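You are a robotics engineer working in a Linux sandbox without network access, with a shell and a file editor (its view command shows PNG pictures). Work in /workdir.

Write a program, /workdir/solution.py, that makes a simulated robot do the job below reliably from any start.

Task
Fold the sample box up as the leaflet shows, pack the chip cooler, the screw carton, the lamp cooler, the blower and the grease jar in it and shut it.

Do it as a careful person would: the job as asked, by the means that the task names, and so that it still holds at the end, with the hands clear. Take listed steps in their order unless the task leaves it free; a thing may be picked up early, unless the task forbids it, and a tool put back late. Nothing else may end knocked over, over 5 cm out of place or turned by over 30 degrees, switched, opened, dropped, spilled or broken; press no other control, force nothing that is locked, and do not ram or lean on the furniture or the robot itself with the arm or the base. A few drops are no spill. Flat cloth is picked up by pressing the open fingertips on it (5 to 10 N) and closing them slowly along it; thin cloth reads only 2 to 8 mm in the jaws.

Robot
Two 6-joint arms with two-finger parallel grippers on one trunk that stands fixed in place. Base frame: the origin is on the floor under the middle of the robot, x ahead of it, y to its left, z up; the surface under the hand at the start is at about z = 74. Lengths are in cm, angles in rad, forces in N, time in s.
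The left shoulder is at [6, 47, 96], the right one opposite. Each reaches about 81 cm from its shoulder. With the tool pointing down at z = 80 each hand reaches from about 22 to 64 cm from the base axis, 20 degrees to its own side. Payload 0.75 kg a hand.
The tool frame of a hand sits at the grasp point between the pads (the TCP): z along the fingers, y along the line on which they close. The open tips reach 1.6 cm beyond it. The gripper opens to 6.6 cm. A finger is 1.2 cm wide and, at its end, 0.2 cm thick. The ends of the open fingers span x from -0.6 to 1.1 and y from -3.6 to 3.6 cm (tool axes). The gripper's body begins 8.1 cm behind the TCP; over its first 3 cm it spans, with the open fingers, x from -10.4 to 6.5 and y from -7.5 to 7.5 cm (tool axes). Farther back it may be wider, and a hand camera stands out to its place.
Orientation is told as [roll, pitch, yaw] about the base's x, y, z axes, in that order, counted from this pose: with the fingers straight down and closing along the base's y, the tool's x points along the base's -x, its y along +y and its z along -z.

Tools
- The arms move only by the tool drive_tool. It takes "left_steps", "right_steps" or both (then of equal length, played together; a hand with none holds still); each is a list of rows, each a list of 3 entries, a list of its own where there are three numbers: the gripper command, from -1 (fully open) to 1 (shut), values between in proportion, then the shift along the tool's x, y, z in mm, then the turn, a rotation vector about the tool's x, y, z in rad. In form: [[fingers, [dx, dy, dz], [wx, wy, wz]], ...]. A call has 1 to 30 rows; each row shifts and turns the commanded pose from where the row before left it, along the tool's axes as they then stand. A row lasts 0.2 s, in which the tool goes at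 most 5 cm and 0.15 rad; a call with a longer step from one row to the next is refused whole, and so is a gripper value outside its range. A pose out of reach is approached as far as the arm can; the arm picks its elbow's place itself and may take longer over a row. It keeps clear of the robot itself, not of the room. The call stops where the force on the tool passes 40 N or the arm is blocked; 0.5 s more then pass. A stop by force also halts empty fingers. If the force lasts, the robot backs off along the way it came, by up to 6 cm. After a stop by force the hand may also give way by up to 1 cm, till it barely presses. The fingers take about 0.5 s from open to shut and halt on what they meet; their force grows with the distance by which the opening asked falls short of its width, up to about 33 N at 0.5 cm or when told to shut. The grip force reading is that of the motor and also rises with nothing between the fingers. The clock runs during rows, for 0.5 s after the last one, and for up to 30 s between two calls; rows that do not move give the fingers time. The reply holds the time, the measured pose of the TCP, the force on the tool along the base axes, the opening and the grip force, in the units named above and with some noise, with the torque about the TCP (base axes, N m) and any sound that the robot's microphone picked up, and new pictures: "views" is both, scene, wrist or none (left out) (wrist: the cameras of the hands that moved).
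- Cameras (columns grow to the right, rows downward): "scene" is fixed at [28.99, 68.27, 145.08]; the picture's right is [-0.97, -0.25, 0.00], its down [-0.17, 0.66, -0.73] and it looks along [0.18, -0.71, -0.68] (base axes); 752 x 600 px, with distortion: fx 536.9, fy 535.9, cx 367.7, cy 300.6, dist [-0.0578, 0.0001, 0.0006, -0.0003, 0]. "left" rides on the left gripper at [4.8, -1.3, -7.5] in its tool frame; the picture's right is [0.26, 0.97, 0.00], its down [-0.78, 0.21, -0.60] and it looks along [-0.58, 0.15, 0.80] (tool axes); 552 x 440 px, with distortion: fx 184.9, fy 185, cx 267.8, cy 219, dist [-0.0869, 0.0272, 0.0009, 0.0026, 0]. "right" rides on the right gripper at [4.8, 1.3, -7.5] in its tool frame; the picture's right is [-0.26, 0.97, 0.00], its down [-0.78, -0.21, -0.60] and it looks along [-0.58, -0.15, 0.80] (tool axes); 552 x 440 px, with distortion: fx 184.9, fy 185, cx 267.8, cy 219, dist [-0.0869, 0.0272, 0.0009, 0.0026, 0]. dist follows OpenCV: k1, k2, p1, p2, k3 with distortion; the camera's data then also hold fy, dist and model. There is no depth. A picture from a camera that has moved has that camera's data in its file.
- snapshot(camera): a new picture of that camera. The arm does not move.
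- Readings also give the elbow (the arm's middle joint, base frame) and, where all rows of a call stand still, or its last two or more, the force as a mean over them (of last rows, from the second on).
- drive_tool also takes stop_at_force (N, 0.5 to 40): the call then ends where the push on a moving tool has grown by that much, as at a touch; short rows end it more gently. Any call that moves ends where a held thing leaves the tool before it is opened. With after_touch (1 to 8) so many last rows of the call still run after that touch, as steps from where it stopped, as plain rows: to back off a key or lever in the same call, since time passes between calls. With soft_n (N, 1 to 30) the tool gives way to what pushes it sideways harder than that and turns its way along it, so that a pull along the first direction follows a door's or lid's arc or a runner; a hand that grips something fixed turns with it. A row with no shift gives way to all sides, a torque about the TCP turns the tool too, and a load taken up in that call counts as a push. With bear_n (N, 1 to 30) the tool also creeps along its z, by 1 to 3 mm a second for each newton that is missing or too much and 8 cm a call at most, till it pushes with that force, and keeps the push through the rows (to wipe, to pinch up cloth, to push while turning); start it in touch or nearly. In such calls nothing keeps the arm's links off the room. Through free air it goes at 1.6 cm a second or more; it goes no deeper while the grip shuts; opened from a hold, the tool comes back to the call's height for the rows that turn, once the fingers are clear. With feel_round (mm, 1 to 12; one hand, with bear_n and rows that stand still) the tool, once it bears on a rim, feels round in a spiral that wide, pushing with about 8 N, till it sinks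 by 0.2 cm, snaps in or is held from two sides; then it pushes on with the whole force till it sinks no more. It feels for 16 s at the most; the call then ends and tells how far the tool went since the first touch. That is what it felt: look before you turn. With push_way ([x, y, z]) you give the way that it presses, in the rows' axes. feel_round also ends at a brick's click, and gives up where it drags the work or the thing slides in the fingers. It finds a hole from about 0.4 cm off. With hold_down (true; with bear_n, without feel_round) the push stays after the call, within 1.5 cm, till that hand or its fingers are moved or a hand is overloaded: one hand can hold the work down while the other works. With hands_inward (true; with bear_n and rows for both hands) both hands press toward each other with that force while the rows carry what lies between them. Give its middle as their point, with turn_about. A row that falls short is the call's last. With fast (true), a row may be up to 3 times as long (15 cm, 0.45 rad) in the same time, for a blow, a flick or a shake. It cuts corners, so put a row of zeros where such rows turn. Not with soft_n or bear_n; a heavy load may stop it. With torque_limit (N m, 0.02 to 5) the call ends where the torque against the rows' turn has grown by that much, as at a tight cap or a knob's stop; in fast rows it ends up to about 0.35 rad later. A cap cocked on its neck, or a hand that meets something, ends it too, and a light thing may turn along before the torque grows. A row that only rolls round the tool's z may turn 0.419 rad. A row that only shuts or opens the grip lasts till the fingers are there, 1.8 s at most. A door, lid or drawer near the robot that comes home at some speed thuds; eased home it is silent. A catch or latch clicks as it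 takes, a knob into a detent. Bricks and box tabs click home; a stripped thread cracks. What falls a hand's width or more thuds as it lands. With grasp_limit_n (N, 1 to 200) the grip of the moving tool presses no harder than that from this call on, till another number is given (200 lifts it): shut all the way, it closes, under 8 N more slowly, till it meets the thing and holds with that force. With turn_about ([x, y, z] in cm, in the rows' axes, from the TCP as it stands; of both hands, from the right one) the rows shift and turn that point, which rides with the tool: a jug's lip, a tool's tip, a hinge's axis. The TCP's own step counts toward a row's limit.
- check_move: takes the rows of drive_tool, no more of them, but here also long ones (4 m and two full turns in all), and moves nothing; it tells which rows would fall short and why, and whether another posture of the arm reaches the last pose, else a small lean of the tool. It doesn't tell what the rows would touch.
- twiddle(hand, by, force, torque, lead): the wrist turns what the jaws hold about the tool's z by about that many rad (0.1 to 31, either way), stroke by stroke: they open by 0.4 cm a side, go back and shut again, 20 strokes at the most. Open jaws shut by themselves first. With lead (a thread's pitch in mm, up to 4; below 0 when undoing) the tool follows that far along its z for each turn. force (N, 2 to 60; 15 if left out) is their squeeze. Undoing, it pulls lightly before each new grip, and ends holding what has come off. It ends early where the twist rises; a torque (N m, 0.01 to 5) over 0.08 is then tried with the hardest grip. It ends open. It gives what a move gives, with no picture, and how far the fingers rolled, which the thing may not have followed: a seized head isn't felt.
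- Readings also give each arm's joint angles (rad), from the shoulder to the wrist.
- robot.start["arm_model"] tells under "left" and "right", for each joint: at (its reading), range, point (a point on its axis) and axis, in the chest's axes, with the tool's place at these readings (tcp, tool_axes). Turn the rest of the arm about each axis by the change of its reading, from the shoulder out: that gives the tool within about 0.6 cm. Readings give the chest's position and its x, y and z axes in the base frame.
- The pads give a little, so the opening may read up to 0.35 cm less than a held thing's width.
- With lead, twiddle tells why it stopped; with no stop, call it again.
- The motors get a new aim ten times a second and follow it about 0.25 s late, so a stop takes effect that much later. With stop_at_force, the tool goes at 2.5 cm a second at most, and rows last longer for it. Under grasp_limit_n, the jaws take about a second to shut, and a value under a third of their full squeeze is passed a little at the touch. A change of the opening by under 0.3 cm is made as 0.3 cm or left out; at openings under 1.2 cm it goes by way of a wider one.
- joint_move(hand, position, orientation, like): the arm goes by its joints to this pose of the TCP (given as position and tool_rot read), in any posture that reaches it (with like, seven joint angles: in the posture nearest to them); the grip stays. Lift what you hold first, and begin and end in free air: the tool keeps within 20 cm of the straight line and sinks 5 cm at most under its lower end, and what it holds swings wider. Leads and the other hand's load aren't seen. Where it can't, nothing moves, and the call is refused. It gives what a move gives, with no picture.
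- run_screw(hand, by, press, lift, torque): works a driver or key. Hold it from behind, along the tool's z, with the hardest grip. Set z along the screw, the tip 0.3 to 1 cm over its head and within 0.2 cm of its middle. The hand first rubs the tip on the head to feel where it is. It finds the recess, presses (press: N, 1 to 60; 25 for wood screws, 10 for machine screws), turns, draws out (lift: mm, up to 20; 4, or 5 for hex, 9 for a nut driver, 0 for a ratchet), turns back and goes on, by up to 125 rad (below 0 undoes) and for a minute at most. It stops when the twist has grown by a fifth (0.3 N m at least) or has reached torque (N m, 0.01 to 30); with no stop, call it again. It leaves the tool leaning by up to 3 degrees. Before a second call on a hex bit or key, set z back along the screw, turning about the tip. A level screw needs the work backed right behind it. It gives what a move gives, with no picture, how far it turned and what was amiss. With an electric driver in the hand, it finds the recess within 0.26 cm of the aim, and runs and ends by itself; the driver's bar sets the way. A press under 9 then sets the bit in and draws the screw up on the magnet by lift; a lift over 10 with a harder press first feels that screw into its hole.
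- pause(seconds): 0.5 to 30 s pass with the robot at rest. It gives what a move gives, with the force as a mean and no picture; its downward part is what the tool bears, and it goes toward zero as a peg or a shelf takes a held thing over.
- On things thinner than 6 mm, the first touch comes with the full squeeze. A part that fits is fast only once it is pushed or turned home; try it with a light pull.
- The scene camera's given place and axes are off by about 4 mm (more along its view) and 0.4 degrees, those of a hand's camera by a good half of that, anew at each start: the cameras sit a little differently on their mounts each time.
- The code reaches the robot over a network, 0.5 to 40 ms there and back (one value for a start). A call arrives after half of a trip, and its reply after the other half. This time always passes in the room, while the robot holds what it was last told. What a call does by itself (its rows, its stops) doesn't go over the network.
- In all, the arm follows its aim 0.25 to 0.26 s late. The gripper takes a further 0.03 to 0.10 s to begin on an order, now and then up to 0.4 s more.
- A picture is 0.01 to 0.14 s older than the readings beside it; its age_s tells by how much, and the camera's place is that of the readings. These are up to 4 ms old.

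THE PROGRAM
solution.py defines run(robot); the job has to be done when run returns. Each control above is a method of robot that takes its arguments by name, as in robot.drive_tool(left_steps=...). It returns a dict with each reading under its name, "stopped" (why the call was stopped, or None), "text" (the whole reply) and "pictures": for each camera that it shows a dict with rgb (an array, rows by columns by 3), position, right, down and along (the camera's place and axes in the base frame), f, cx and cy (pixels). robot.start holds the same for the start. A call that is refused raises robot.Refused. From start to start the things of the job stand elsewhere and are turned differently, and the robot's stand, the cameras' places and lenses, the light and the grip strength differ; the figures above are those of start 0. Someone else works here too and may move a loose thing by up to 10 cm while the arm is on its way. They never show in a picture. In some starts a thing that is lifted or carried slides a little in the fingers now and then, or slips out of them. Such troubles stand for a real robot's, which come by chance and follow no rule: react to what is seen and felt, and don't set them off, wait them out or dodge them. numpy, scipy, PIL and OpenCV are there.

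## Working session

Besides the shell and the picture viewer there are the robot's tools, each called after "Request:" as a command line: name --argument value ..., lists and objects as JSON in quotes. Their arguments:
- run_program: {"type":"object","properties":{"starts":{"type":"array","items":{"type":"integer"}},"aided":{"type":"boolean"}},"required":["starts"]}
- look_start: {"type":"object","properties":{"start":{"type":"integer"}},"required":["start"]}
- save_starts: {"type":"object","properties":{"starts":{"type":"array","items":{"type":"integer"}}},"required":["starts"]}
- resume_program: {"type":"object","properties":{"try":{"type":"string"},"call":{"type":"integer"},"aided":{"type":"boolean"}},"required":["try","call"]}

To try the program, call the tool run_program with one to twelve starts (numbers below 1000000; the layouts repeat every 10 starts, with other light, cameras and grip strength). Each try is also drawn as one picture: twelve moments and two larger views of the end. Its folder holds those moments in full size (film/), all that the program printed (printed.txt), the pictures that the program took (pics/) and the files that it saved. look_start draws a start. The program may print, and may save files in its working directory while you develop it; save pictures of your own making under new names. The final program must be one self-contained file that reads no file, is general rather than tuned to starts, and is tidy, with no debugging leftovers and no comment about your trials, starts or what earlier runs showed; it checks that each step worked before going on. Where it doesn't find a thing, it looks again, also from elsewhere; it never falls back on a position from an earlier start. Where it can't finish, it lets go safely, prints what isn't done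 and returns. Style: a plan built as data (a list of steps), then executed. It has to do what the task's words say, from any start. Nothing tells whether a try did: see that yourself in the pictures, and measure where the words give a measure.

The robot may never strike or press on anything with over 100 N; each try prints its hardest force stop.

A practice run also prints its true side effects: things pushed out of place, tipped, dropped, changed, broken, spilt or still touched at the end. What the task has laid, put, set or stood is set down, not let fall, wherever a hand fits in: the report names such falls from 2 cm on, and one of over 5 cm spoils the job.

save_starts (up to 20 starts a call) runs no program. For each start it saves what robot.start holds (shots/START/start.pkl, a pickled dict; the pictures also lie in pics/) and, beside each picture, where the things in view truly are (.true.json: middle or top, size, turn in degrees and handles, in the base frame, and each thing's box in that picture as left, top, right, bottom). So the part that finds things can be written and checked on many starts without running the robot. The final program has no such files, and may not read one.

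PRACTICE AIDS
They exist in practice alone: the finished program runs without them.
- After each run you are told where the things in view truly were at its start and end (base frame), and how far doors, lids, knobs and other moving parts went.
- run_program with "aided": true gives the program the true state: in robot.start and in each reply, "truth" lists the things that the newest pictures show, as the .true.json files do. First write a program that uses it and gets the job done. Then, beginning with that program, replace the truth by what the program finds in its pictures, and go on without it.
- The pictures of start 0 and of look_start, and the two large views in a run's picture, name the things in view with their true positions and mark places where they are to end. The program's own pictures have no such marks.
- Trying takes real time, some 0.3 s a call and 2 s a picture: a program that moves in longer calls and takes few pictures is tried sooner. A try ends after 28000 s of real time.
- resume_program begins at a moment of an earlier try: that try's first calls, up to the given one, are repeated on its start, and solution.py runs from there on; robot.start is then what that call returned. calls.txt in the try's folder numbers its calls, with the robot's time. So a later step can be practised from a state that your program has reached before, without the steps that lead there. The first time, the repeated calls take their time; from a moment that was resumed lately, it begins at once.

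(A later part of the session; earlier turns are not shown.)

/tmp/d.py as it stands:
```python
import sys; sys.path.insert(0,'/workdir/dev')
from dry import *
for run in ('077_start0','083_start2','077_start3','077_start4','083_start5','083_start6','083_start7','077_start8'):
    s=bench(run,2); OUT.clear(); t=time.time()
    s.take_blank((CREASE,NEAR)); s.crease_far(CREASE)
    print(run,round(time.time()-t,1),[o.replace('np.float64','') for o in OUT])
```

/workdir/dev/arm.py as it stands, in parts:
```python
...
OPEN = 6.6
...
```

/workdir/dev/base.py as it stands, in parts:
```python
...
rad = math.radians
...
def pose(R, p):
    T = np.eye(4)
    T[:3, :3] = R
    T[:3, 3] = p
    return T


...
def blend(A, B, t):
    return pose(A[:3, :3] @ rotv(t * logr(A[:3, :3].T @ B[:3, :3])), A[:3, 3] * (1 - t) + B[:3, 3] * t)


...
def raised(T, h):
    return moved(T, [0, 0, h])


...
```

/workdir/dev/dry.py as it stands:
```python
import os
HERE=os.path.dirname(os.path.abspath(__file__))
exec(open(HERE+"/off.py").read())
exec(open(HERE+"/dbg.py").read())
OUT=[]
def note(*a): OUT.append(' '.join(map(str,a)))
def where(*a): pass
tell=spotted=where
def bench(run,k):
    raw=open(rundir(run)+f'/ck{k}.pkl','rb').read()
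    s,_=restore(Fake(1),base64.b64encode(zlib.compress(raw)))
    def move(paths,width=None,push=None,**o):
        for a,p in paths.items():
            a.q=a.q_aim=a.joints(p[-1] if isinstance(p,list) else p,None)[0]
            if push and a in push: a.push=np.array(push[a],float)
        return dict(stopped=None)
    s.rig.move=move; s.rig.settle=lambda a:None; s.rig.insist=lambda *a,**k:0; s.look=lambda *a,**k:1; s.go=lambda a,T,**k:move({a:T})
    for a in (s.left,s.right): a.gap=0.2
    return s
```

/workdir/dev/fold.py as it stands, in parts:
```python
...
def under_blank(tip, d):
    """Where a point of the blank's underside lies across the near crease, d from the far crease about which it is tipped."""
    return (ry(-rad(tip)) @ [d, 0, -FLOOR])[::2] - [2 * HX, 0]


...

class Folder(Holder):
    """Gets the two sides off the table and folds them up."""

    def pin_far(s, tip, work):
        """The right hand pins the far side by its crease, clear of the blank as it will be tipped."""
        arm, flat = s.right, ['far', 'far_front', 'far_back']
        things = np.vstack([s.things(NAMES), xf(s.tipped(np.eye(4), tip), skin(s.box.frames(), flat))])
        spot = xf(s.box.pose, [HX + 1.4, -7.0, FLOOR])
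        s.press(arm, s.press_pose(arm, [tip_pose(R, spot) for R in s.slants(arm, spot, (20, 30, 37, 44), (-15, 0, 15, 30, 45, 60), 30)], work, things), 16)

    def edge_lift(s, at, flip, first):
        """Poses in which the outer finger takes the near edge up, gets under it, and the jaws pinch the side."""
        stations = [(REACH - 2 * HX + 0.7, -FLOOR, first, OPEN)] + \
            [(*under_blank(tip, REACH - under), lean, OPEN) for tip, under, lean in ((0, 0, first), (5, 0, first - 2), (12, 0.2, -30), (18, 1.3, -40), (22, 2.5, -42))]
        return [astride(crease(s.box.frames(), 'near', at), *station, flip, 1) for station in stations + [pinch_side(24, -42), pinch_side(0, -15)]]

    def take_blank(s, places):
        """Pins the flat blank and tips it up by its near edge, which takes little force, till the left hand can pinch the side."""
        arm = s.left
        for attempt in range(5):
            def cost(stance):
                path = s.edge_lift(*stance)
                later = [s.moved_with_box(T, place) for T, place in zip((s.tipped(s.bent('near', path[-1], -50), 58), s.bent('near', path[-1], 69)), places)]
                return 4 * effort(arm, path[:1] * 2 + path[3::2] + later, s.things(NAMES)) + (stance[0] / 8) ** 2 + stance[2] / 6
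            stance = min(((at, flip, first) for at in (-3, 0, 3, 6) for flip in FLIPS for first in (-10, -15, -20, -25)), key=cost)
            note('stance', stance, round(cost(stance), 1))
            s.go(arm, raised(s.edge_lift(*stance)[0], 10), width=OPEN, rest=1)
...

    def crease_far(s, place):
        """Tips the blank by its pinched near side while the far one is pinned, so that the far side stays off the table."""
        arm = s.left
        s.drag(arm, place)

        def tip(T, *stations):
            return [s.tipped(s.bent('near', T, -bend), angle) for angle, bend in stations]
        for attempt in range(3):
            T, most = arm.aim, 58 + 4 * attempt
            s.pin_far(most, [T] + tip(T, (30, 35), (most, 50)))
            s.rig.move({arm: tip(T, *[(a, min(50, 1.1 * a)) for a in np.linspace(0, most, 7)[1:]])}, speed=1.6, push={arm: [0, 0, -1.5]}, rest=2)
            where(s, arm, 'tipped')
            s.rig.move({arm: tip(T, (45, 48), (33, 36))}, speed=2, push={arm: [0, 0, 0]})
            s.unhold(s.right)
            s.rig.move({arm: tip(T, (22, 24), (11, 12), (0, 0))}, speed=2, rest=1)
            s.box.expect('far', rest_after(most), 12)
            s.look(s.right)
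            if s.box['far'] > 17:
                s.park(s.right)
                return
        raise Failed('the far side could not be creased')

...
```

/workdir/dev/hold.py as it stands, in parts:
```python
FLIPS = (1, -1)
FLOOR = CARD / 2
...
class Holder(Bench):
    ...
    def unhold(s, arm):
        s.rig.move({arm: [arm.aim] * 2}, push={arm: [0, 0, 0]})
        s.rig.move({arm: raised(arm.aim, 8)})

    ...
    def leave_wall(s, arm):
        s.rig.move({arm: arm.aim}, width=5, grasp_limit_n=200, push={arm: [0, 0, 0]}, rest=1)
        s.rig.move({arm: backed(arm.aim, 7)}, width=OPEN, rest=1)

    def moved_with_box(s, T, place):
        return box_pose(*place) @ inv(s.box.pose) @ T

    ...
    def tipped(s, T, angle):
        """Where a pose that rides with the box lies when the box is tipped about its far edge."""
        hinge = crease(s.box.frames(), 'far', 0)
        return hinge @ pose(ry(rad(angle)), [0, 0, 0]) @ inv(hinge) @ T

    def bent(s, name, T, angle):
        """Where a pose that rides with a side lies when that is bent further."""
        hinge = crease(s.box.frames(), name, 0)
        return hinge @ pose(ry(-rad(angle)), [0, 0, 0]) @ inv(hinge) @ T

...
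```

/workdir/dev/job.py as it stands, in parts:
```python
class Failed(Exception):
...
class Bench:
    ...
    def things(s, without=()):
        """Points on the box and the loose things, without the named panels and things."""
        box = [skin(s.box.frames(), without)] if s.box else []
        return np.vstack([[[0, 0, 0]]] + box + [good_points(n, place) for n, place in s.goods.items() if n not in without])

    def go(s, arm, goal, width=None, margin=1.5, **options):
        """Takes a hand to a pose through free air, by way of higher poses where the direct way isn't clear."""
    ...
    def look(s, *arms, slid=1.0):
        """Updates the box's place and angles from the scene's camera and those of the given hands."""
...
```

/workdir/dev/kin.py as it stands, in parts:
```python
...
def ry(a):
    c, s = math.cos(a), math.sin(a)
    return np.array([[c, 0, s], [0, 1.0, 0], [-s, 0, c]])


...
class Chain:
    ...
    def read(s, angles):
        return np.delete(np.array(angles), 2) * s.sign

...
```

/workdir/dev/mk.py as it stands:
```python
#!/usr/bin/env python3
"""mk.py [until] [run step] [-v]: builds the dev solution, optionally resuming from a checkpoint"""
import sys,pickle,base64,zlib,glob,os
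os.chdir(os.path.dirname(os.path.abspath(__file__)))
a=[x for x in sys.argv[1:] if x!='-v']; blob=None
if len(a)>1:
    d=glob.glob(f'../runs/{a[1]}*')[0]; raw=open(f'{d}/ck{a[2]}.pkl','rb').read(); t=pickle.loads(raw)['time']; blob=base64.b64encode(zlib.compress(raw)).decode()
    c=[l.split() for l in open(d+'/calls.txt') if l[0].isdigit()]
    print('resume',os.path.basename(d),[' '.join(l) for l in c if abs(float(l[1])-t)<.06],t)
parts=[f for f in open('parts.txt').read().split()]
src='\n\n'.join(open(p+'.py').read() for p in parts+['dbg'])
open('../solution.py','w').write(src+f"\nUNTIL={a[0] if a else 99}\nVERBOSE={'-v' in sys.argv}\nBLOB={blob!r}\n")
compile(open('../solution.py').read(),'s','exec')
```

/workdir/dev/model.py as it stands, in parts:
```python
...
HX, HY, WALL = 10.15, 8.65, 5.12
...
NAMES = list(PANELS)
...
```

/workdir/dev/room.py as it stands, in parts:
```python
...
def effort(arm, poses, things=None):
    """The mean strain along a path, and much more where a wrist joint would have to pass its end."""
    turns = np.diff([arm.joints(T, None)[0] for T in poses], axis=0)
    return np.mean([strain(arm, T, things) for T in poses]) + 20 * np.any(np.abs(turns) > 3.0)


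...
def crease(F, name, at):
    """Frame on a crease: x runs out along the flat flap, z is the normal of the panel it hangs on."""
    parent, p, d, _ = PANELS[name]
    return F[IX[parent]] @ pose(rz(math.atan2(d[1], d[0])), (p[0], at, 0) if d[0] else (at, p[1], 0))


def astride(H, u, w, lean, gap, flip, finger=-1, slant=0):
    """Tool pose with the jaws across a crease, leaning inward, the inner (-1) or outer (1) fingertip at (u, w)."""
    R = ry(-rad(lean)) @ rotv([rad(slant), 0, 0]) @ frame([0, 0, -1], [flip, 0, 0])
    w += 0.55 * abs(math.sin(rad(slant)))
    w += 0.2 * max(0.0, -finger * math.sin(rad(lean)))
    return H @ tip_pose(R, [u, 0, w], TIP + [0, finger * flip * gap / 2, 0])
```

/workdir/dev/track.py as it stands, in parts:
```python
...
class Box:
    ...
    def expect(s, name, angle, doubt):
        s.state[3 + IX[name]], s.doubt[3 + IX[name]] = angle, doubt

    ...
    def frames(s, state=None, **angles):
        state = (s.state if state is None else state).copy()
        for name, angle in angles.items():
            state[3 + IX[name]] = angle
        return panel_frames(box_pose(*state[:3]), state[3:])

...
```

Request:
run_program --starts '[0,2,3,7]' --aided true

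```text
start 0: the program ran to its end; ended at 229 s after 130 calls; force stops 0; side effects: none; picture: runs/084_start0/film.png
truly, at the start (base frame, cm): sample box middle [41.3, 3.5, 74.1], turned 4.0 degrees; chip cooler middle [34.8, -24.4, 75.2], turned -83.0 degrees; sample box inside top [41.3, 3.7, 74.3], turned 4.0 degrees; screw carton middle [39.9, -33.1, 75.1], turned -101.0 degrees; lamp cooler middle [47.6, -24.3, 75.2], turned -84.0 degrees; blower middle [55.8, -20.5, 75.0], turned -103.0 degrees; grease jar middle [53.2, -37.1, 75.4], turned -64.0 degrees; sample box left side middle [28.6, 2.6, 74.1], turned to 0.0 degrees (shut 90.0, open 0.0); sample box front wall middle [42.1, -7.7, 74.1], turned to -0.0 degrees (shut 90.0, open 0.0); sample box left front ear middle [29.4, -8.6, 74.1], turned to -0.0 degrees (shut 90.0, open 0.0); sample box back wall middle [40.6, 14.7, 74.1], turned to -0.0 degrees (shut 90.0, open 0.0); sample box left back ear middle [27.9, 13.8, 74.1], turned to 0.0 degrees (shut 90.0, open 0.0); sample box wall top middle [42.3, -10.6, 74.1], turned to -0.0 degrees (shut 90.0, open 0.0); sample box inner wall middle [42.5, -13.4, 74.1], turned to -0.0 degrees (shut 90.0, open 0.0); sample box right side middle [54.0, 4.4, 74.1], turned to 0.0 degrees (shut 90.0, open 0.0); sample box right front ear middle [54.8, -6.9, 74.1], turned to -0.0 degrees (shut 90.0, open 0.0)
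truly, at the end (base frame, cm): sample box middle [39.2, 21.1, 74.2], turned 3.0 degrees; chip cooler middle [34.8, -24.4, 75.2], turned -83.0 degrees; sample box inside top [39.2, 21.3, 74.3], turned 3.0 degrees; screw carton middle [39.9, -33.1, 75.1], turned -101.0 degrees; lamp cooler middle [47.6, -24.3, 75.2], turned -84.0 degrees; blower middle [55.8, -20.5, 75.0], turned -103.0 degrees; grease jar middle [53.2, -37.1, 75.4], turned -64.0 degrees; sample box right side middle [50.1, 21.6, 76.6], turned to 73.5 degrees (shut 90.0, open 0.0); sample box right front ear middle [50.7, 10.4, 76.6], turned to -1.1 degrees (shut 90.0, open 0.0); sample box right back ear middle [49.6, 32.8, 76.6], turned to -1.1 degrees (shut 90.0, open 0.0); sample box front wall middle [39.8, 9.9, 74.2], turned to 0.6 degrees (shut 90.0, open 0.0); sample box wall top middle [39.9, 7.0, 74.2], turned to 0.0 degrees (shut 90.0, open 0.0); sample box back wall middle [38.7, 32.3, 74.2], turned to -0.2 degrees (shut 90.0, open 0.0); sample box inner wall middle [40.1, 4.2, 74.2], turned to -0.0 degrees (shut 90.0, open 0.0); sample box left side middle [28.3, 20.6, 76.6], turned to 71.2 degrees (shut 90.0, open 0.0); sample box left front ear middle [28.8, 9.3, 76.5], turned to -0.9 degrees (shut 90.0, open 0.0)
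truly, parts that move: sample box left side turns from 90 (shut) to 0 (open) degrees: 0 at the start, 0 to 138.7 on the way, 71.2 at the end; sample box front wall turns from 90 (shut) to 0 (open) degrees: -0 at the start, -0 to 2.7 on the way, 0.6 at the end; sample box left front ear turns from 90 (shut) to 0 (open) degrees: -0 at the start, -4.7 to -0 on the way, -0.9 at the end; sample box back wall turns from 90 (shut) to 0 (open) degrees: -0 at the start, -1.5 to 8.4 on the way, -0.2 at the end; sample box left back ear turns from 90 (shut) to 0 (open) degrees: 0 at the start, -4.3 to 0 on the way, -0.9 at the end; sample box wall top turns from 90 (shut) to 0 (open) degrees: -0 at the start, -0 to 0.1 on the way, 0 at the end; sample box inner wall turns from 90 (shut) to 0 (open) degrees: -0 at the start, -0 to -0 on the way, -0 at the end; sample box right side turns from 90 (shut) to 0 (open) degrees: 0 at the start, 0 to 139.3 on the way, 73.5 at the end

start 2: the program ran to its end; ended at 241 s after 166 calls; force stops 0; side effects: none; picture: runs/084_start2/film.png
truly, at the start (base frame, cm): sample box middle [45.5, 3.9, 74.1], turned 0.0 degrees; chip cooler middle [34.9, -27.6, 75.2], turned -71.0 degrees; sample box inside top [45.5, 4.0, 74.3], turned 0.0 degrees; screw carton middle [46.1, -31.2, 75.1], turned -122.0 degrees; lamp cooler middle [48.9, -22.2, 75.2], turned -76.0 degrees; blower middle [59.6, -18.5, 75.0], turned -126.0 degrees; grease jar middle [57.7, -33.8, 75.4], turned -109.0 degrees; sample box left side middle [32.8, 3.9, 74.1], turned to 0.0 degrees (shut 90.0, open 0.0); sample box left back ear middle [32.9, 15.1, 74.1], turned to 0.0 degrees (shut 90.0, open 0.0); sample box left front ear middle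 [32.8, -7.4, 74.1], turned to -0.0 degrees (shut 90.0, open 0.0); sample box back wall middle [45.6, 15.1, 74.1], turned to -0.0 degrees (shut 90.0, open 0.0); sample box front wall middle [45.5, -7.4, 74.1], turned to -0.0 degrees (shut 90.0, open 0.0); sample box wall top middle [45.5, -10.3, 74.1], turned to -0.0 degrees (shut 90.0, open 0.0); sample box inner wall middle [45.5, -13.1, 74.1], turned to -0.0 degrees (shut 90.0, open 0.0); sample box left lid wing middle [33.9, 26.1, 74.1], turned to 0.0 degrees (shut 90.0, open 0.0); sample box right side middle [58.2, 3.8, 74.1], turned to 0.0 degrees (shut 90.0, open 0.0)
truly, at the end (base frame, cm): sample box middle [46.8, 3.7, 74.2], turned -4.0 degrees; chip cooler middle [34.9, -27.6, 75.2], turned -71.0 degrees; sample box inside top [46.8, 3.9, 74.3], turned -4.0 degrees; screw carton middle [46.1, -31.2, 75.1], turned -122.0 degrees; lamp cooler middle [48.9, -22.2, 75.2], turned -76.0 degrees; blower middle [59.6, -18.5, 75.0], turned -126.0 degrees; grease jar middle [57.7, -33.8, 75.4], turned -109.0 degrees; sample box right front ear middle [58.6, -8.4, 74.2], turned to 0.2 degrees (shut 90.0, open 0.0); sample box right side middle [59.4, 2.8, 74.2], turned to -0.0 degrees (shut 90.0, open 0.0); sample box front wall middle [45.9, -7.5, 74.2], turned to 0.1 degrees (shut 90.0, open 0.0); sample box wall top middle [45.7, -10.4, 74.2], turned to -0.2 degrees (shut 90.0, open 0.0); sample box left side middle [34.1, 4.6, 74.2], turned to -0.0 degrees (shut 90.0, open 0.0); sample box inner wall middle [45.5, -13.2, 74.2], turned to -0.1 degrees (shut 90.0, open 0.0); sample box left back ear middle [34.9, 15.8, 74.2], turned to 0.2 degrees (shut 90.0, open 0.0); sample box right back ear middle [60.2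, 14.0, 74.2], turned to 0.3 degrees (shut 90.0, open 0.0); sample box left front ear middle [33.3, -6.6, 74.2], turned to 0.9 degrees (shut 90.0, open 0.0)
truly, parts that move: sample box left side turns from 90 (shut) to 0 (open) degrees: 0 at the start, -0.1 to 3.8 on the way, -0 at the end; sample box left back ear turns from 90 (shut) to 0 (open) degrees: 0 at the start, -0.1 to 0.2 on the way, 0.2 at the end; sample box left front ear turns from 90 (shut) to 0 (open) degrees: -0 at the start, -0 to 1.4 on the way, 0.9 at the end; sample box back wall turns from 90 (shut) to 0 (open) degrees: -0 at the start, -0 to 3 on the way, -0 at the end; sample box front wall turns from 90 (shut) to 0 (open) degrees: -0 at the start, -0 to 1.7 on the way, 0.1 at the end; sample box wall top turns from 90 (shut) to 0 (open) degrees: -0 at the start, -0.2 to -0 on the way, -0.2 at the end; sample box inner wall turns from 90 (shut) to 0 (open) degrees: -0 at the start, -0.1 to -0 on the way, -0.1 at the end; sample box left lid wing turns from 90 (shut) to 0 (open) degrees: 0 at the start, 0 to 0 on the way, 0 at the end
FAILED the flat box could not be lifted off the table

start 3: the program ran to its end; ended at 260 s after 147 calls; force stops 0; side effects: none; picture: runs/084_start3/film.png
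truly, at the start (base frame, cm): sample box middle [43.2, 5.6, 74.1], turned 6.0 degrees; chip cooler middle [33.5, -22.9, 75.2], turned -62.0 degrees; sample box inside top [43.2, 5.8, 74.3], turned 6.0 degrees; screw carton middle [35.7, -34.8, 75.1], turned -73.0 degrees; lamp cooler middle [47.2, -22.1, 75.2], turned -85.0 degrees; blower middle [55.6, -20.0, 75.0], turned -75.0 degrees; grease jar middle [54.6, -37.5, 75.4], turned -120.0 degrees; sample box left side middle [30.6, 4.4, 74.1], turned to 0.0 degrees (shut 90.0, open 0.0); sample box left front ear middle [31.7, -6.8, 74.1], turned to -0.0 degrees (shut 90.0, open 0.0); sample box left back ear middle [29.5, 15.5, 74.1], turned to 0.0 degrees (shut 90.0, open 0.0); sample box front wall middle [44.3, -5.6, 74.1], turned to -0.0 degrees (shut 90.0, open 0.0); sample box back wall middle [42.1, 16.8, 74.1], turned to -0.0 degrees (shut 90.0, open 0.0); sample box wall top middle [44.6, -8.5, 74.1], turned to -0.0 degrees (shut 90.0, open 0.0); sample box inner wall middle [44.9, -11.3, 74.1], turned to -0.0 degrees (shut 90.0, open 0.0); sample box left lid wing middle [29.4, 26.6, 74.1], turned to 0.0 degrees (shut 90.0, open 0.0); sample box lid middle [41.1, 27.4, 74.1], turned to 0.0 degrees (shut 90.0, open 0.0)
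truly, at the end (base frame, cm): sample box middle [38.4, 20.5, 74.2], turned 0.0 degrees; chip cooler middle [33.5, -22.9, 75.2], turned -62.0 degrees; sample box inside top [38.4, 20.6, 74.3], turned 0.0 degrees; screw carton middle [35.7, -34.8, 75.1], turned -73.0 degrees; lamp cooler middle [47.2, -22.1, 75.2], turned -85.0 degrees; blower middle [55.6, -20.0, 75.0], turned -75.0 degrees; grease jar middle [54.6, -37.5, 75.4], turned -120.0 degrees; sample box right side middle [49.3, 20.5, 76.6], turned to 72.0 degrees (shut 90.0, open 0.0); sample box right back ear middle [49.3, 31.7, 76.6], turned to -1.1 degrees (shut 90.0, open 0.0); sample box back wall middle [38.3, 31.7, 74.1], turned to -0.0 degrees (shut 90.0, open 0.0); sample box right front ear middle [49.4, 9.3, 76.6], turned to -1.0 degrees (shut 90.0, open 0.0); sample box front wall middle [38.4, 9.2, 74.2], turned to 0.1 degrees (shut 90.0, open 0.0); sample box right lid wing middle [50.0, 42.8, 74.2], turned to 1.4 degrees (shut 90.0, open 0.0); sample box left side middle [27.4, 20.4, 76.6], turned to 70.6 degrees (shut 90.0, open 0.0); sample box wall top middle [38.4, 6.4, 74.2], turned to 0.0 degrees (shut 90.0, open 0.0); sample box lid middle [38.3, 42.4, 74.1], turned to -0.0 degrees (shut 90.0, open 0.0)
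truly, parts that move: sample box left side turns from 90 (shut) to 0 (open) degrees: 0 at the start, 0 to 137.7 on the way, 70.6 at the end; sample box left front ear turns from 90 (shut) to 0 (open) degrees: -0 at the start, -3.5 to -0 on the way, -1 at the end; sample box left back ear turns from 90 (shut) to 0 (open) degrees: 0 at the start, -3.2 to 0 on the way, -1 at the end; sample box front wall turns from 90 (shut) to 0 (open) degrees: -0 at the start, -0 to 3.4 on the way, 0.1 at the end; sample box back wall turns from 90 (shut) to 0 (open) degrees: -0 at the start, -1.7 to 7.2 on the way, -0 at the end; sample box wall top turns from 90 (shut) to 0 (open) degrees: -0 at the start, -0 to -0 on the way, 0 at the end; sample box inner wall turns from 90 (shut) to 0 (open) degrees: -0 at the start, -0 to -0 on the way, 0 at the end; sample box left lid wing turns from 90 (shut) to 0 (open) degrees: 0 at the start, 0 to 0 on the way, -0 at the end

start 7: the program ran to its end; ended at 246 s after 167 calls; force stops 0; side effects: none; picture: runs/084_start7/film.png
truly, at the start (base frame, cm): sample box middle [47.7, 5.3, 74.1], turned -3.0 degrees; chip cooler middle [38.0, -20.7, 75.2], turned -107.0 degrees; sample box inside top [47.7, 5.5, 74.3], turned -3.0 degrees; screw carton middle [40.5, -32.7, 75.1], turned -101.0 degrees; lamp cooler middle [49.4, -21.7, 75.2], turned -74.0 degrees; blower middle [57.9, -20.9, 75.0], turned -125.0 degrees; grease jar middle [64.0, -30.4, 75.4], turned -112.0 degrees; sample box left side middle [35.0, 6.0, 74.1], turned to 0.0 degrees (shut 90.0, open 0.0); sample box left back ear middle [35.6, 17.2, 74.1], turned to 0.0 degrees (shut 90.0, open 0.0); sample box left front ear middle [34.4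, -5.2, 74.1], turned to -0.0 degrees (shut 90.0, open 0.0); sample box back wall middle [48.3, 16.5, 74.1], turned to -0.0 degrees (shut 90.0, open 0.0); sample box front wall middle [47.1, -5.9, 74.1], turned to -0.0 degrees (shut 90.0, open 0.0); sample box left lid wing middle [37.3, 28.2, 74.1], turned to 0.0 degrees (shut 90.0, open 0.0); sample box wall top middle [46.9, -8.8, 74.1], turned to -0.0 degrees (shut 90.0, open 0.0); sample box inner wall middle [46.8, -11.6, 74.1], turned to -0.0 degrees (shut 90.0, open 0.0); sample box lid middle [48.9, 27.2, 74.1], turned to 0.0 degrees (shut 90.0, open 0.0)
truly, at the end (base frame, cm): sample box middle [48.7, 5.8, 74.2], turned -8.0 degrees; chip cooler middle [38.0, -20.7, 75.2], turned -107.0 degrees; sample box inside top [48.7, 5.9, 74.3], turned -8.0 degrees; screw carton middle [40.5, -32.7, 75.1], turned -101.0 degrees; lamp cooler middle [49.4, -21.7, 75.2], turned -74.0 degrees; blower middle [57.9, -20.9, 75.0], turned -125.0 degrees; grease jar middle [64.0, -30.4, 75.4], turned -112.0 degrees; sample box right front ear middle [59.8, -7.1, 74.2], turned to 0.8 degrees (shut 90.0, open 0.0); sample box right side middle [61.3, 4.1, 74.2], turned to 0.0 degrees (shut 90.0, open 0.0); sample box front wall middle [47.2, -5.3, 74.2], turned to 0.2 degrees (shut 90.0, open 0.0); sample box wall top middle [46.8, -8.2, 74.2], turned to -0.1 degrees (shut 90.0, open 0.0); sample box left side middle [36.1, 7.5, 74.2], turned to 0.1 degrees (shut 90.0, open 0.0); sample box inner wall middle [46.4, -11.0, 74.2], turned to -0.1 degrees (shut 90.0, open 0.0); sample box left back ear middle [37.6, 18.6, 74.2], turned to 0.0 degrees (shut 90.0, open 0.0); sample box leaflet middle [79.2, 2.5, 87.3], turned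 -100.0 degrees; sample box right back ear middle [62.8, 15.1, 74.2], turned to 0.0 degrees (shut 90.0, open 0.0)
truly, parts that move: sample box left side turns from 90 (shut) to 0 (open) degrees: 0 at the start, 0 to 3.4 on the way, 0.1 at the end; sample box left back ear turns from 90 (shut) to 0 (open) degrees: 0 at the start, 0 to 0.3 on the way, 0 at the end; sample box left front ear turns from 90 (shut) to 0 (open) degrees: -0 at the start, -0 to 0.9 on the way, 0.1 at the end; sample box back wall turns from 90 (shut) to 0 (open) degrees: -0 at the start, -0 to 3.2 on the way, -0 at the end; sample box front wall turns from 90 (shut) to 0 (open) degrees: -0 at the start, -0 to 1.9 on the way, 0.2 at the end; sample box left lid wing turns from 90 (shut) to 0 (open) degrees: 0 at the start, 0 to 0 on the way, 0 at the end; sample box wall top turns from 90 (shut) to 0 (open) degrees: -0 at the start, -0.1 to -0 on the way, -0.1 at the end; sample box inner wall turns from 90 (shut) to 0 (open) degrees: -0 at the start, -0.1 to -0 on the way, -0.1 at the end
FAILED the flat box could not be lifted off the table
```

```bash
cd /workdir/dev; ./n 084_start0 | sed -n '/take_blank/,$p'; ./n 084_start3 | sed -n '/take_blank/,/crease_far/p';  ./n 084_start2 | sed -n '/take_blank/,$p' | grep -v look | head -24; ./n 084_start7 | sed -n '/take_blank/,$p' | grep -v look | head -16
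```

```text
106 == 2 take_blank ((41, 9, -22), (44, 21, 4))
106 stance (0, -1, -10) 4.6
110 press right 1.9 tilt 37 gap 1.9
115 look#0 440 0.90 [41. 3.2 3.9] | d[-0.3 -0.3 -0.1] 
119 held r tip[11.5 -6.6 0.4] err[-0. 0.4 -0.] gap0.0 g26.4 F[12. 9. 11.] [41.3 3.5 4.] 
119 look#1 464 0.95 [41. 3.2 3.8] | d[-0.3 -0.3 -0.2] 
123 edge [-1.6 0.8] [4.9 -0.3] gap6.6 g0.0 F[-10. 15. 2.] [41.3 3.5 4.] 
126 t5 [-1.7 3.3] [4.8 1.9] gap6.6 g0.1 F[4. -14. -7.] n1 f5 K2 [41.4 3.5 4.] 
127 t12 [-1.5 8.4] [4.3 5.2] gap6.6 g0.1 F[2. -15. -7.] n3 f12 F2 K3 [41.5 3.5 4.] 
129 t22 [-3.5 12.8] [1.5 8.4] gap6.6 g0.0 F[-3. 2. -8.] n4 f22 F2 K5 [42.1 3.5 4.] 
132 pinch [-0.4 10.4] [-0.3 10.3] gap0.2 g32.6 F[7. -8. 1.] n19 f25 fF1 F2 K6 [42.3 3.5 4.] 
136 look#2 425 0.89 [41.2 2.8 4.2] n73 f8 | d[-0.2 -0.4 0.2] n71 f10 fF1
136 == 3 crease_far (41, 9, -22)
139 press right 1.8 tilt 37 gap 1.9
142 look#3 480 0.84 [40.8 9.2 -23.] n73 f9 | d[-0.3 -0.3 0.] n74 f10
146 held r tip[11.6 -6.9 0.4] err[0. 0.1 0.] gap0.0 g26.0 F[9. 4. 16.] n74 [41.1 9.6 -23.] 
151 tipped l tip[-1.5 -0.7 19.8] err[-0.6 -0.9 -0.] gap0.2 g33.0 F[-17. 11. -2.] o18/75.80 n29 f53 fF4 F3 K8 [45. 7.4 -18.] 
157 look#4 421 0.78 [40.9 9.3 -21.5] n75 f24 | d[-0.3 -0.3 -0.5] n73 f24 fF1 F1 K-1
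161 == 4 turn_side near (44, 21, 4) (39, 21, 2)
163 look#5 193 0.99 [44.1 20.5 2.7] n74 f22 | d[-0.2 -0.4 -0.3] n73 f24 fF1 F1 K-2
167 over l tip[-8.1 0.6 1.6] err[-0.1 0. -0.1] gap0.24 g33.7 F[-17. 9. 8.] n139 f24 nF-5 fF1 nB-4 [44.5 21.1 2.] 
174 look#6 412 0.90 [38.7 21.3 2.5] n72 f25 | d[-0.4 -0.4 -0.5] n72 f24 fF1
174 == 5 lift_far 36 (39, 21, 2)
177 look#7 407 0.94 [38.7 21.4 2.5] n73 f24 | d[-0.4 -0.3 -0.5] n72 f24 fF1
187 pin u-2.1 [-2.1 0.1] [4.3 -0.2] gap6.44 g5.8 F[3. -1. 18.] n72 f24 fF1 fW1 [38.9 21.7 2.] 
189 lift [53.4 18. 5.8] [-2. 0.1] [3.5 1.9] gap5.76 g4.1 F[13. -9. 11.] n72 f53 fF1 fW1 [38.8 21.7 2.] 
190 lift [82.4 39. 5.] [-1.8 0.2] [1.8 3.1] gap4.6 g3.7 F[8. -5. 11.] n72 f84 fF1 fW1 [38.8 21.7 2.] 
190 STOP row 1 (left hand): the held thing left the tool; the commanded pose is now the 
192 STOP row 1 (left hand): the held thing left the tool; the commanded pose is now the 
198 look#8 374 0.97 [37.2 21.4 1.1] n72 f58 | d[-0.4 -0.3 0.1] n72 f57 fF1 fW1
198 == 6 turn_side far (39, 21, 2)
198 take ('far', 0, 1, 0) 0.0
201 look#9 379 1.00 [37.2 21.4 1.1] n72 f58 | d[-0.4 -0.3 0.1] n72 f57 fF1 fW1
210 took l tip[9.8 -0.1 1.7] err[-0.5 -0.1 -0.2] gap0.6 g10.9 F[0. -1. 11.] n71 f75 fF1 fW1 [36.4 21.5 1.] 
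214 look#10 399 0.97 [39. 20.9 2.8] n72 f58 | d[-0.3 -0.3 -0.2] n71 f57 fF1 fW1
214 take ('far', -2, 1, 0) 3.4
215 look#11 395 0.95 [39. 20.9 2.7] n72 f59 | d[-0.3 -0.3 -0.3] n71 f57 fF1 fW1
220 took l tip[9.8 -1.8 2.5] err[-0.4 0.2 -0.2] gap0.76 g31.2 F[2. 0. 12.] n71 f68 fF1 fW1 [37.6 21.4 1.] 
224 over l tip[8. -2. 1.8] err[0. 0. 0.2] gap0.24 g32.9 F[0. 1. 7.] n71 f139 fF-5 fB-5 fW1 [39.2 21. 3.] 
229 look#12 380 0.95 [38.9 20.8 2.9] n71 f75 | d[-0.3 -0.3 -0.1] n71 f74 fF-1 fB-1 fW1
106 == 2 take_blank ((41, 9, -22), (44, 21, 4))
106 stance (3, -1, -15) -0.1
111 press right 4.4 tilt 37 gap 1.4
116 look#0 379 0.77 [43.5 5.4 5.3] | d[0.3 -0.2 -0.7] 
120 held r tip[11.7 -6.9 0.5] err[0.1 0.1 0.1] gap0.0 g16.5 F[-5. -5. 14.] [43.2 5.6 6.] 
120 look#1 349 0.84 [43.6 5.3 5.4] | d[0.4 -0.3 -0.6] 
124 edge [-1.4 1.6] [4.9 -0.2] gap6.61 g0.1 F[-8. 11. 3.] [43.2 5.6 6.] 
127 t5 [-1.5 3.9] [4.8 2.] gap6.61 g0.2 F[6. -11. -8.] n1 f5 K1 [43.3 5.6 5.] 
129 t12 [-1.4 8.3] [4.3 5.] gap6.61 g0.1 F[2. -13. -8.] n3 f11 F2 K3 [43.5 5.6 6.] 
131 t22 [-3.4 13.] [1.5 8.6] gap6.61 g0.2 F[-3. -1. -8.] n4 f22 F2 K4 [44. 5.6 6.] 
133 pinch [-0.4 10.5] [-0.1 10.3] gap0.3 g20.9 F[6. -5. 1.] n15 f25 fF1 F3 K6 [44.3 5.7 6.] 
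138 look#2 323 0.73 [43.9 5.8 5.6] n67 f6 | d[0.4 0.4 -0.4] n67 f10 fF1
138 == 3 crease_far (41, 9, -22)
107 == 2 take_blank ((41, 9, -22), (44, 21, 4))
107 stance (3, -1, -25) -2.0
111 press right 4.0 tilt 37 gap 1.5
121 held r tip[11.7 -7. 0.4] err[0.1 0. -0.] gap0.0 g25.1 F[3. 2. 13.] [45.5 3.9 0.] 
125 edge [-0.7 2.9] [5.3 0.1] gap6.6 g0.1 F[-14. 12. 13.] [45.5 3.8 0.] 
127 t5 [-0.9 4.9] [5. 2.] gap6.6 g0.0 F[2. -13. -8.] n1 f4 K1 [45.6 3.9 -1.] 
129 t12 [-1.2 8.1] [4.5 4.9] gap6.6 g0.2 F[-2. -5. -7.] n3 f10 F1 K3 [45.8 4. -1.] 
131 t22 [-4. 13.1] [0.9 8.7] gap6.6 g0.0 F[-1. 0. -7.] [45.7 4. -1.] 
134 pinch [-0.1 10.4] [-0.1 10.4] gap0.0 g26.2 F[6. -12. -6.] [45.7 4. -1.] 
138 stance (3, -1, -25) -2.0
141 press right 4.0 tilt 37 gap 1.5
146 held r tip[11.6 -6.9 0.4] err[0. 0.1 -0.] gap0.0 g25.7 F[9. 6. 13.] [45.6 4. -1.] 
151 edge [-0.8 2.9] [5.2 0.1] gap6.6 g0.1 F[-12. 13. 10.] [45.6 4. -1.] 
153 t5 [-0.9 5.] [5. 2.] gap6.6 g0.2 F[2. -13. -8.] f4 K1 [45.7 4. -1.] 
155 t12 [-1.2 8.1] [4.6 4.8] gap6.6 g0.1 F[-3. -7. -7.] n3 f10 F1 K3 [45.9 4.1 -2.] 
157 t22 [-4. 13.] [0.9 8.6] gap6.58 g0.0 F[-1. 1. -7.] [46. 3.8 -2.] 
159 pinch [0.1 10.3] [0.1 10.3] gap0.0 g25.7 F[5. -13. -6.] [46. 3.8 -2.] 
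164 stance (3, -1, -25) -2.0
167 press right 4.0 tilt 37 gap 1.6
172 held r tip[11.7 -7.1 0.4] err[0.2 -0.1 -0.] gap0.0 g25.8 F[9. 6. 14.] [45.9 3.8 -2.] 
176 edge [-0.8 2.9] [5.2 0.1] gap6.6 g1.6 F[-14. 16. 11.] [45.9 3.8 -2.] 
179 t5 [-0.9 4.8] [5. 1.8] gap6.6 g1.0 F[-1. -10. -9.] f4 [46. 3.9 -2.] 
180 t12 [-1.2 8.1] [4.5 4.9] gap6.6 g1.6 F[-2. -11. -6.] n4 f10 F1 K3 [46.2 3.9 -2.] 
182 t22 [-3.9 13.] [0.9 8.7] gap6.55 g0.2 F[-1. 2. -7.] [46.1 3.8 -2.] 
115 == 2 take_blank ((41, 9, -22), (44, 21, 4))
115 stance (3, -1, -25) -2.0
119 press right 6.4 tilt 37 gap 1.7
129 held r tip[11.5 -7. 0.4] err[-0. -0. -0.] gap0.0 g24.8 F[4. 2. 16.] [47.7 5.3 -3.] 
133 edge [-0.9 2.8] [5.1 -0.] gap6.6 g0.1 F[-9. 13. 7.] [47.7 5.3 -3.] 
135 t5 [-1. 5.] [4.9 2.1] gap6.6 g0.1 F[5. -12. -9.] n1 f4 K1 [47.8 5.4 -4.] 
137 t12 [-1.6 8.5] [4.1 5.2] gap6.6 g0.0 F[4. -6. -7.] [47.8 5.4 -4.] 
139 t22 [-4. 13.1] [0.9 8.7] gap6.6 g0.1 F[-1. 1. -7.] [47.8 5.4 -4.] 
141 pinch [0.1 10.3] [0.1 10.3] gap0.0 g25.2 F[6. -12. -7.] [47.8 5.4 -4.] 
146 stance (3, -1, -25) -2.0
148 press right 6.6 tilt 37 gap 1.7
154 held r tip[11.6 -6.7 0.4] err[0.1 0.3 -0.] gap0.0 g25.4 F[6. 4. 13.] [47.8 5.4 -4.] 
158 edge [-0.9 2.7] [5.1 -0.] gap6.6 g0.9 F[-13. 14. 8.] [47.8 5.4 -4.] 
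160 t5 [-1. 4.9] [4.9 2.] gap6.6 g0.7 F[2. -10. -9.] f4 K1 [48. 5.5 -4.] 
162 t12 [-1.3 8.3] [4.4 5.1] gap6.6 g0.9 F[0. -8. -8.] n3 f11 F2 K3 [48.2 5.5 -4.] 
164 t22 [-4. 13.] [0.9 8.6] gap6.58 g0.1 F[-2. 1. -8.] [48. 5.6 -5.] 
```

```bash
cd /workdir/dev; python3 - <<'E'
f=open('fold.py').read()
a=f.index("    def edge_lift("); b=f.index("    def crease_far(")
new='''    def edge_path(s, at, flip, stations):
        H = crease(s.box.frames(), 'near', at)
        return [astride(H, *station, flip, 1) for station in stations]

    def prise(s, stance, force):
        """The outer fingertip bears on the near edge and takes it up by friction; the far crease then keeps the edge off the table."""
        arm = s.left
        path = s.edge_path(*stance, [under_blank(0, -0.7, -11)] + [under_blank(tip, 0, -11) for tip in (0, 5, 11, 17, 23, 30)])
        inward, H = force * s.box.pose[:3, 0], crease(s.box.frames(), 'near', stance[0])
        s.rig.move({arm: raised(path[0], 1.0)}, free=True)
        s.rig.move({arm: path[0]}, speed=0.4, push={arm: [0, 0, -6]})
        s.rig.move({arm: path[1]}, speed=0.3, push={arm: inward + [0, 0, -6]})
        s.rig.move({arm: path[1]}, push={arm: inward})
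        tell(s, arm, H, stance[1], 'edge')
        s.rig.move({arm: path[2:]}, speed=1.2, push={arm: 0.87 * inward - [0, 0, 0.4 * force]})
        tell(s, arm, H, stance[1], 'prised')
        s.rig.move({arm: s.edge_path(*stance, [under_blank(22, -1.5, -11), under_blank(4, -1.2, -11)])}, speed=2.5, push={arm: [0, 0, 0]})
        tell(s, arm, H, stance[1], 'left')
        s.rig.move({arm: path[0]}, speed=0.6)

    def take_blank(s, places):
        """Pins the flat blank and tips it up by its near edge, which takes little force, till the left hand can pinch the side."""
        arm, ahead = s.left, s.box.pose[:3, 0]
        scoop = [under_blank(*a) for a in ((0, 0.3, -11), (5, 0.7, -17), (12, 1.2, -30), (18, 1.8, -40), (22, 2.5, -42))]
        pinch = [pinch_side(24, -42), pinch_side(12, -28), pinch_side(0, -15)]
        for attempt in range(5):
            def cost(stance):
                path = s.edge_path(*stance, scoop[:1] * 2 + scoop[2::2] + pinch[-1:])
                later = [s.moved_with_box(T, place) for T, place in zip((s.tipped(s.bent('near', path[-1], -50), 58), s.bent('near', path[-1], 69)), places)]
                return 4 * effort(arm, path + later, s.things(NAMES)) + (stance[0] / 8) ** 2
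            stance = min(((at, flip) for at in (-3, 0, 3, 6) for flip in FLIPS), key=cost)
            note('stance', stance, round(cost(stance), 1))
            s.go(arm, raised(s.edge_path(*stance, scoop)[0], 10), width=OPEN, rest=1)
            s.pin_far(28, s.edge_path(*stance, scoop[::2]))
            s.look(arm, slid=0.5)
            arm.finger = stance[1]
            s.prise(stance, 6 + attempt % 3)
            path = s.edge_path(*stance, scoop + pinch)
            s.rig.move({arm: path[:5]}, speed=0.8)
            where(s, arm, 'scooped')
            s.rig.move({arm: [blend(*path[4:6], t) for t in (0, 0, 0.3, 0.6, 1, 1)]}, width=np.linspace(5.5, 0, 6), grasp_limit_n=200, rest=2)
            where(s, arm, 'pinch')
            arm.finger = 0
            s.unhold(s.right)
            s.box.expect('far', 10, 8)
            if arm.gap > 0.08:
                s.rig.move({arm: path[6:]}, speed=1.5, rest=1)
                s.box.expect('near', 73, 5)
                s.look(s.right)
                return
            s.leave_wall(arm)
            s.look(arm, s.right)
        raise Failed('the flat box could not be lifted off the table')

'''
f=f[:a]+new+f[b:]
a=f.index("REACH ="); b=f.index("class Folder")
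f='''def under_blank(tip, d, lean):
    """The station with the outer fingertip d in from the near edge, under a blank that is tipped about its far crease."""
    return *(ry(-rad(tip)) @ [2 * HX + WALL - d, 0, -FLOOR])[::2] - [2 * HX, 0], lean, OPEN


def pinch_side(tip, lean):
    """The station at which the jaws pinch the near side of a tipped blank."""
    u, w, _, _ = under_blank(tip, WALL, lean)
    return u - 2.7 * math.sin(rad(lean)), w + 2.7 * math.cos(rad(lean)), lean, 0


'''+f[b:]
f=f.replace("arm, ahead = s.left, s.box.pose[:3, 0]","arm = s.left")
open('fold.py','w').write(f)
E
python3 /tmp/d.py | head -3; ./mk.py 3
```

```text
077_start0 1.0 ['stance (0, -1) 4.7', 'press right 2.1 tilt 30 gap 2.0', 'press right 1.8 tilt 37 gap 1.9']
083_start2 0.9 ['stance (3, -1) 2.1', 'press right 4.6 tilt 37 gap 1.0', 'press right 2.1 tilt 37 gap 1.9']
077_start3 0.9 ['stance (3, -1) 2.2', 'press right 5.2 tilt 37 gap 1.0', 'press right 2.0 tilt 37 gap 1.9']
```

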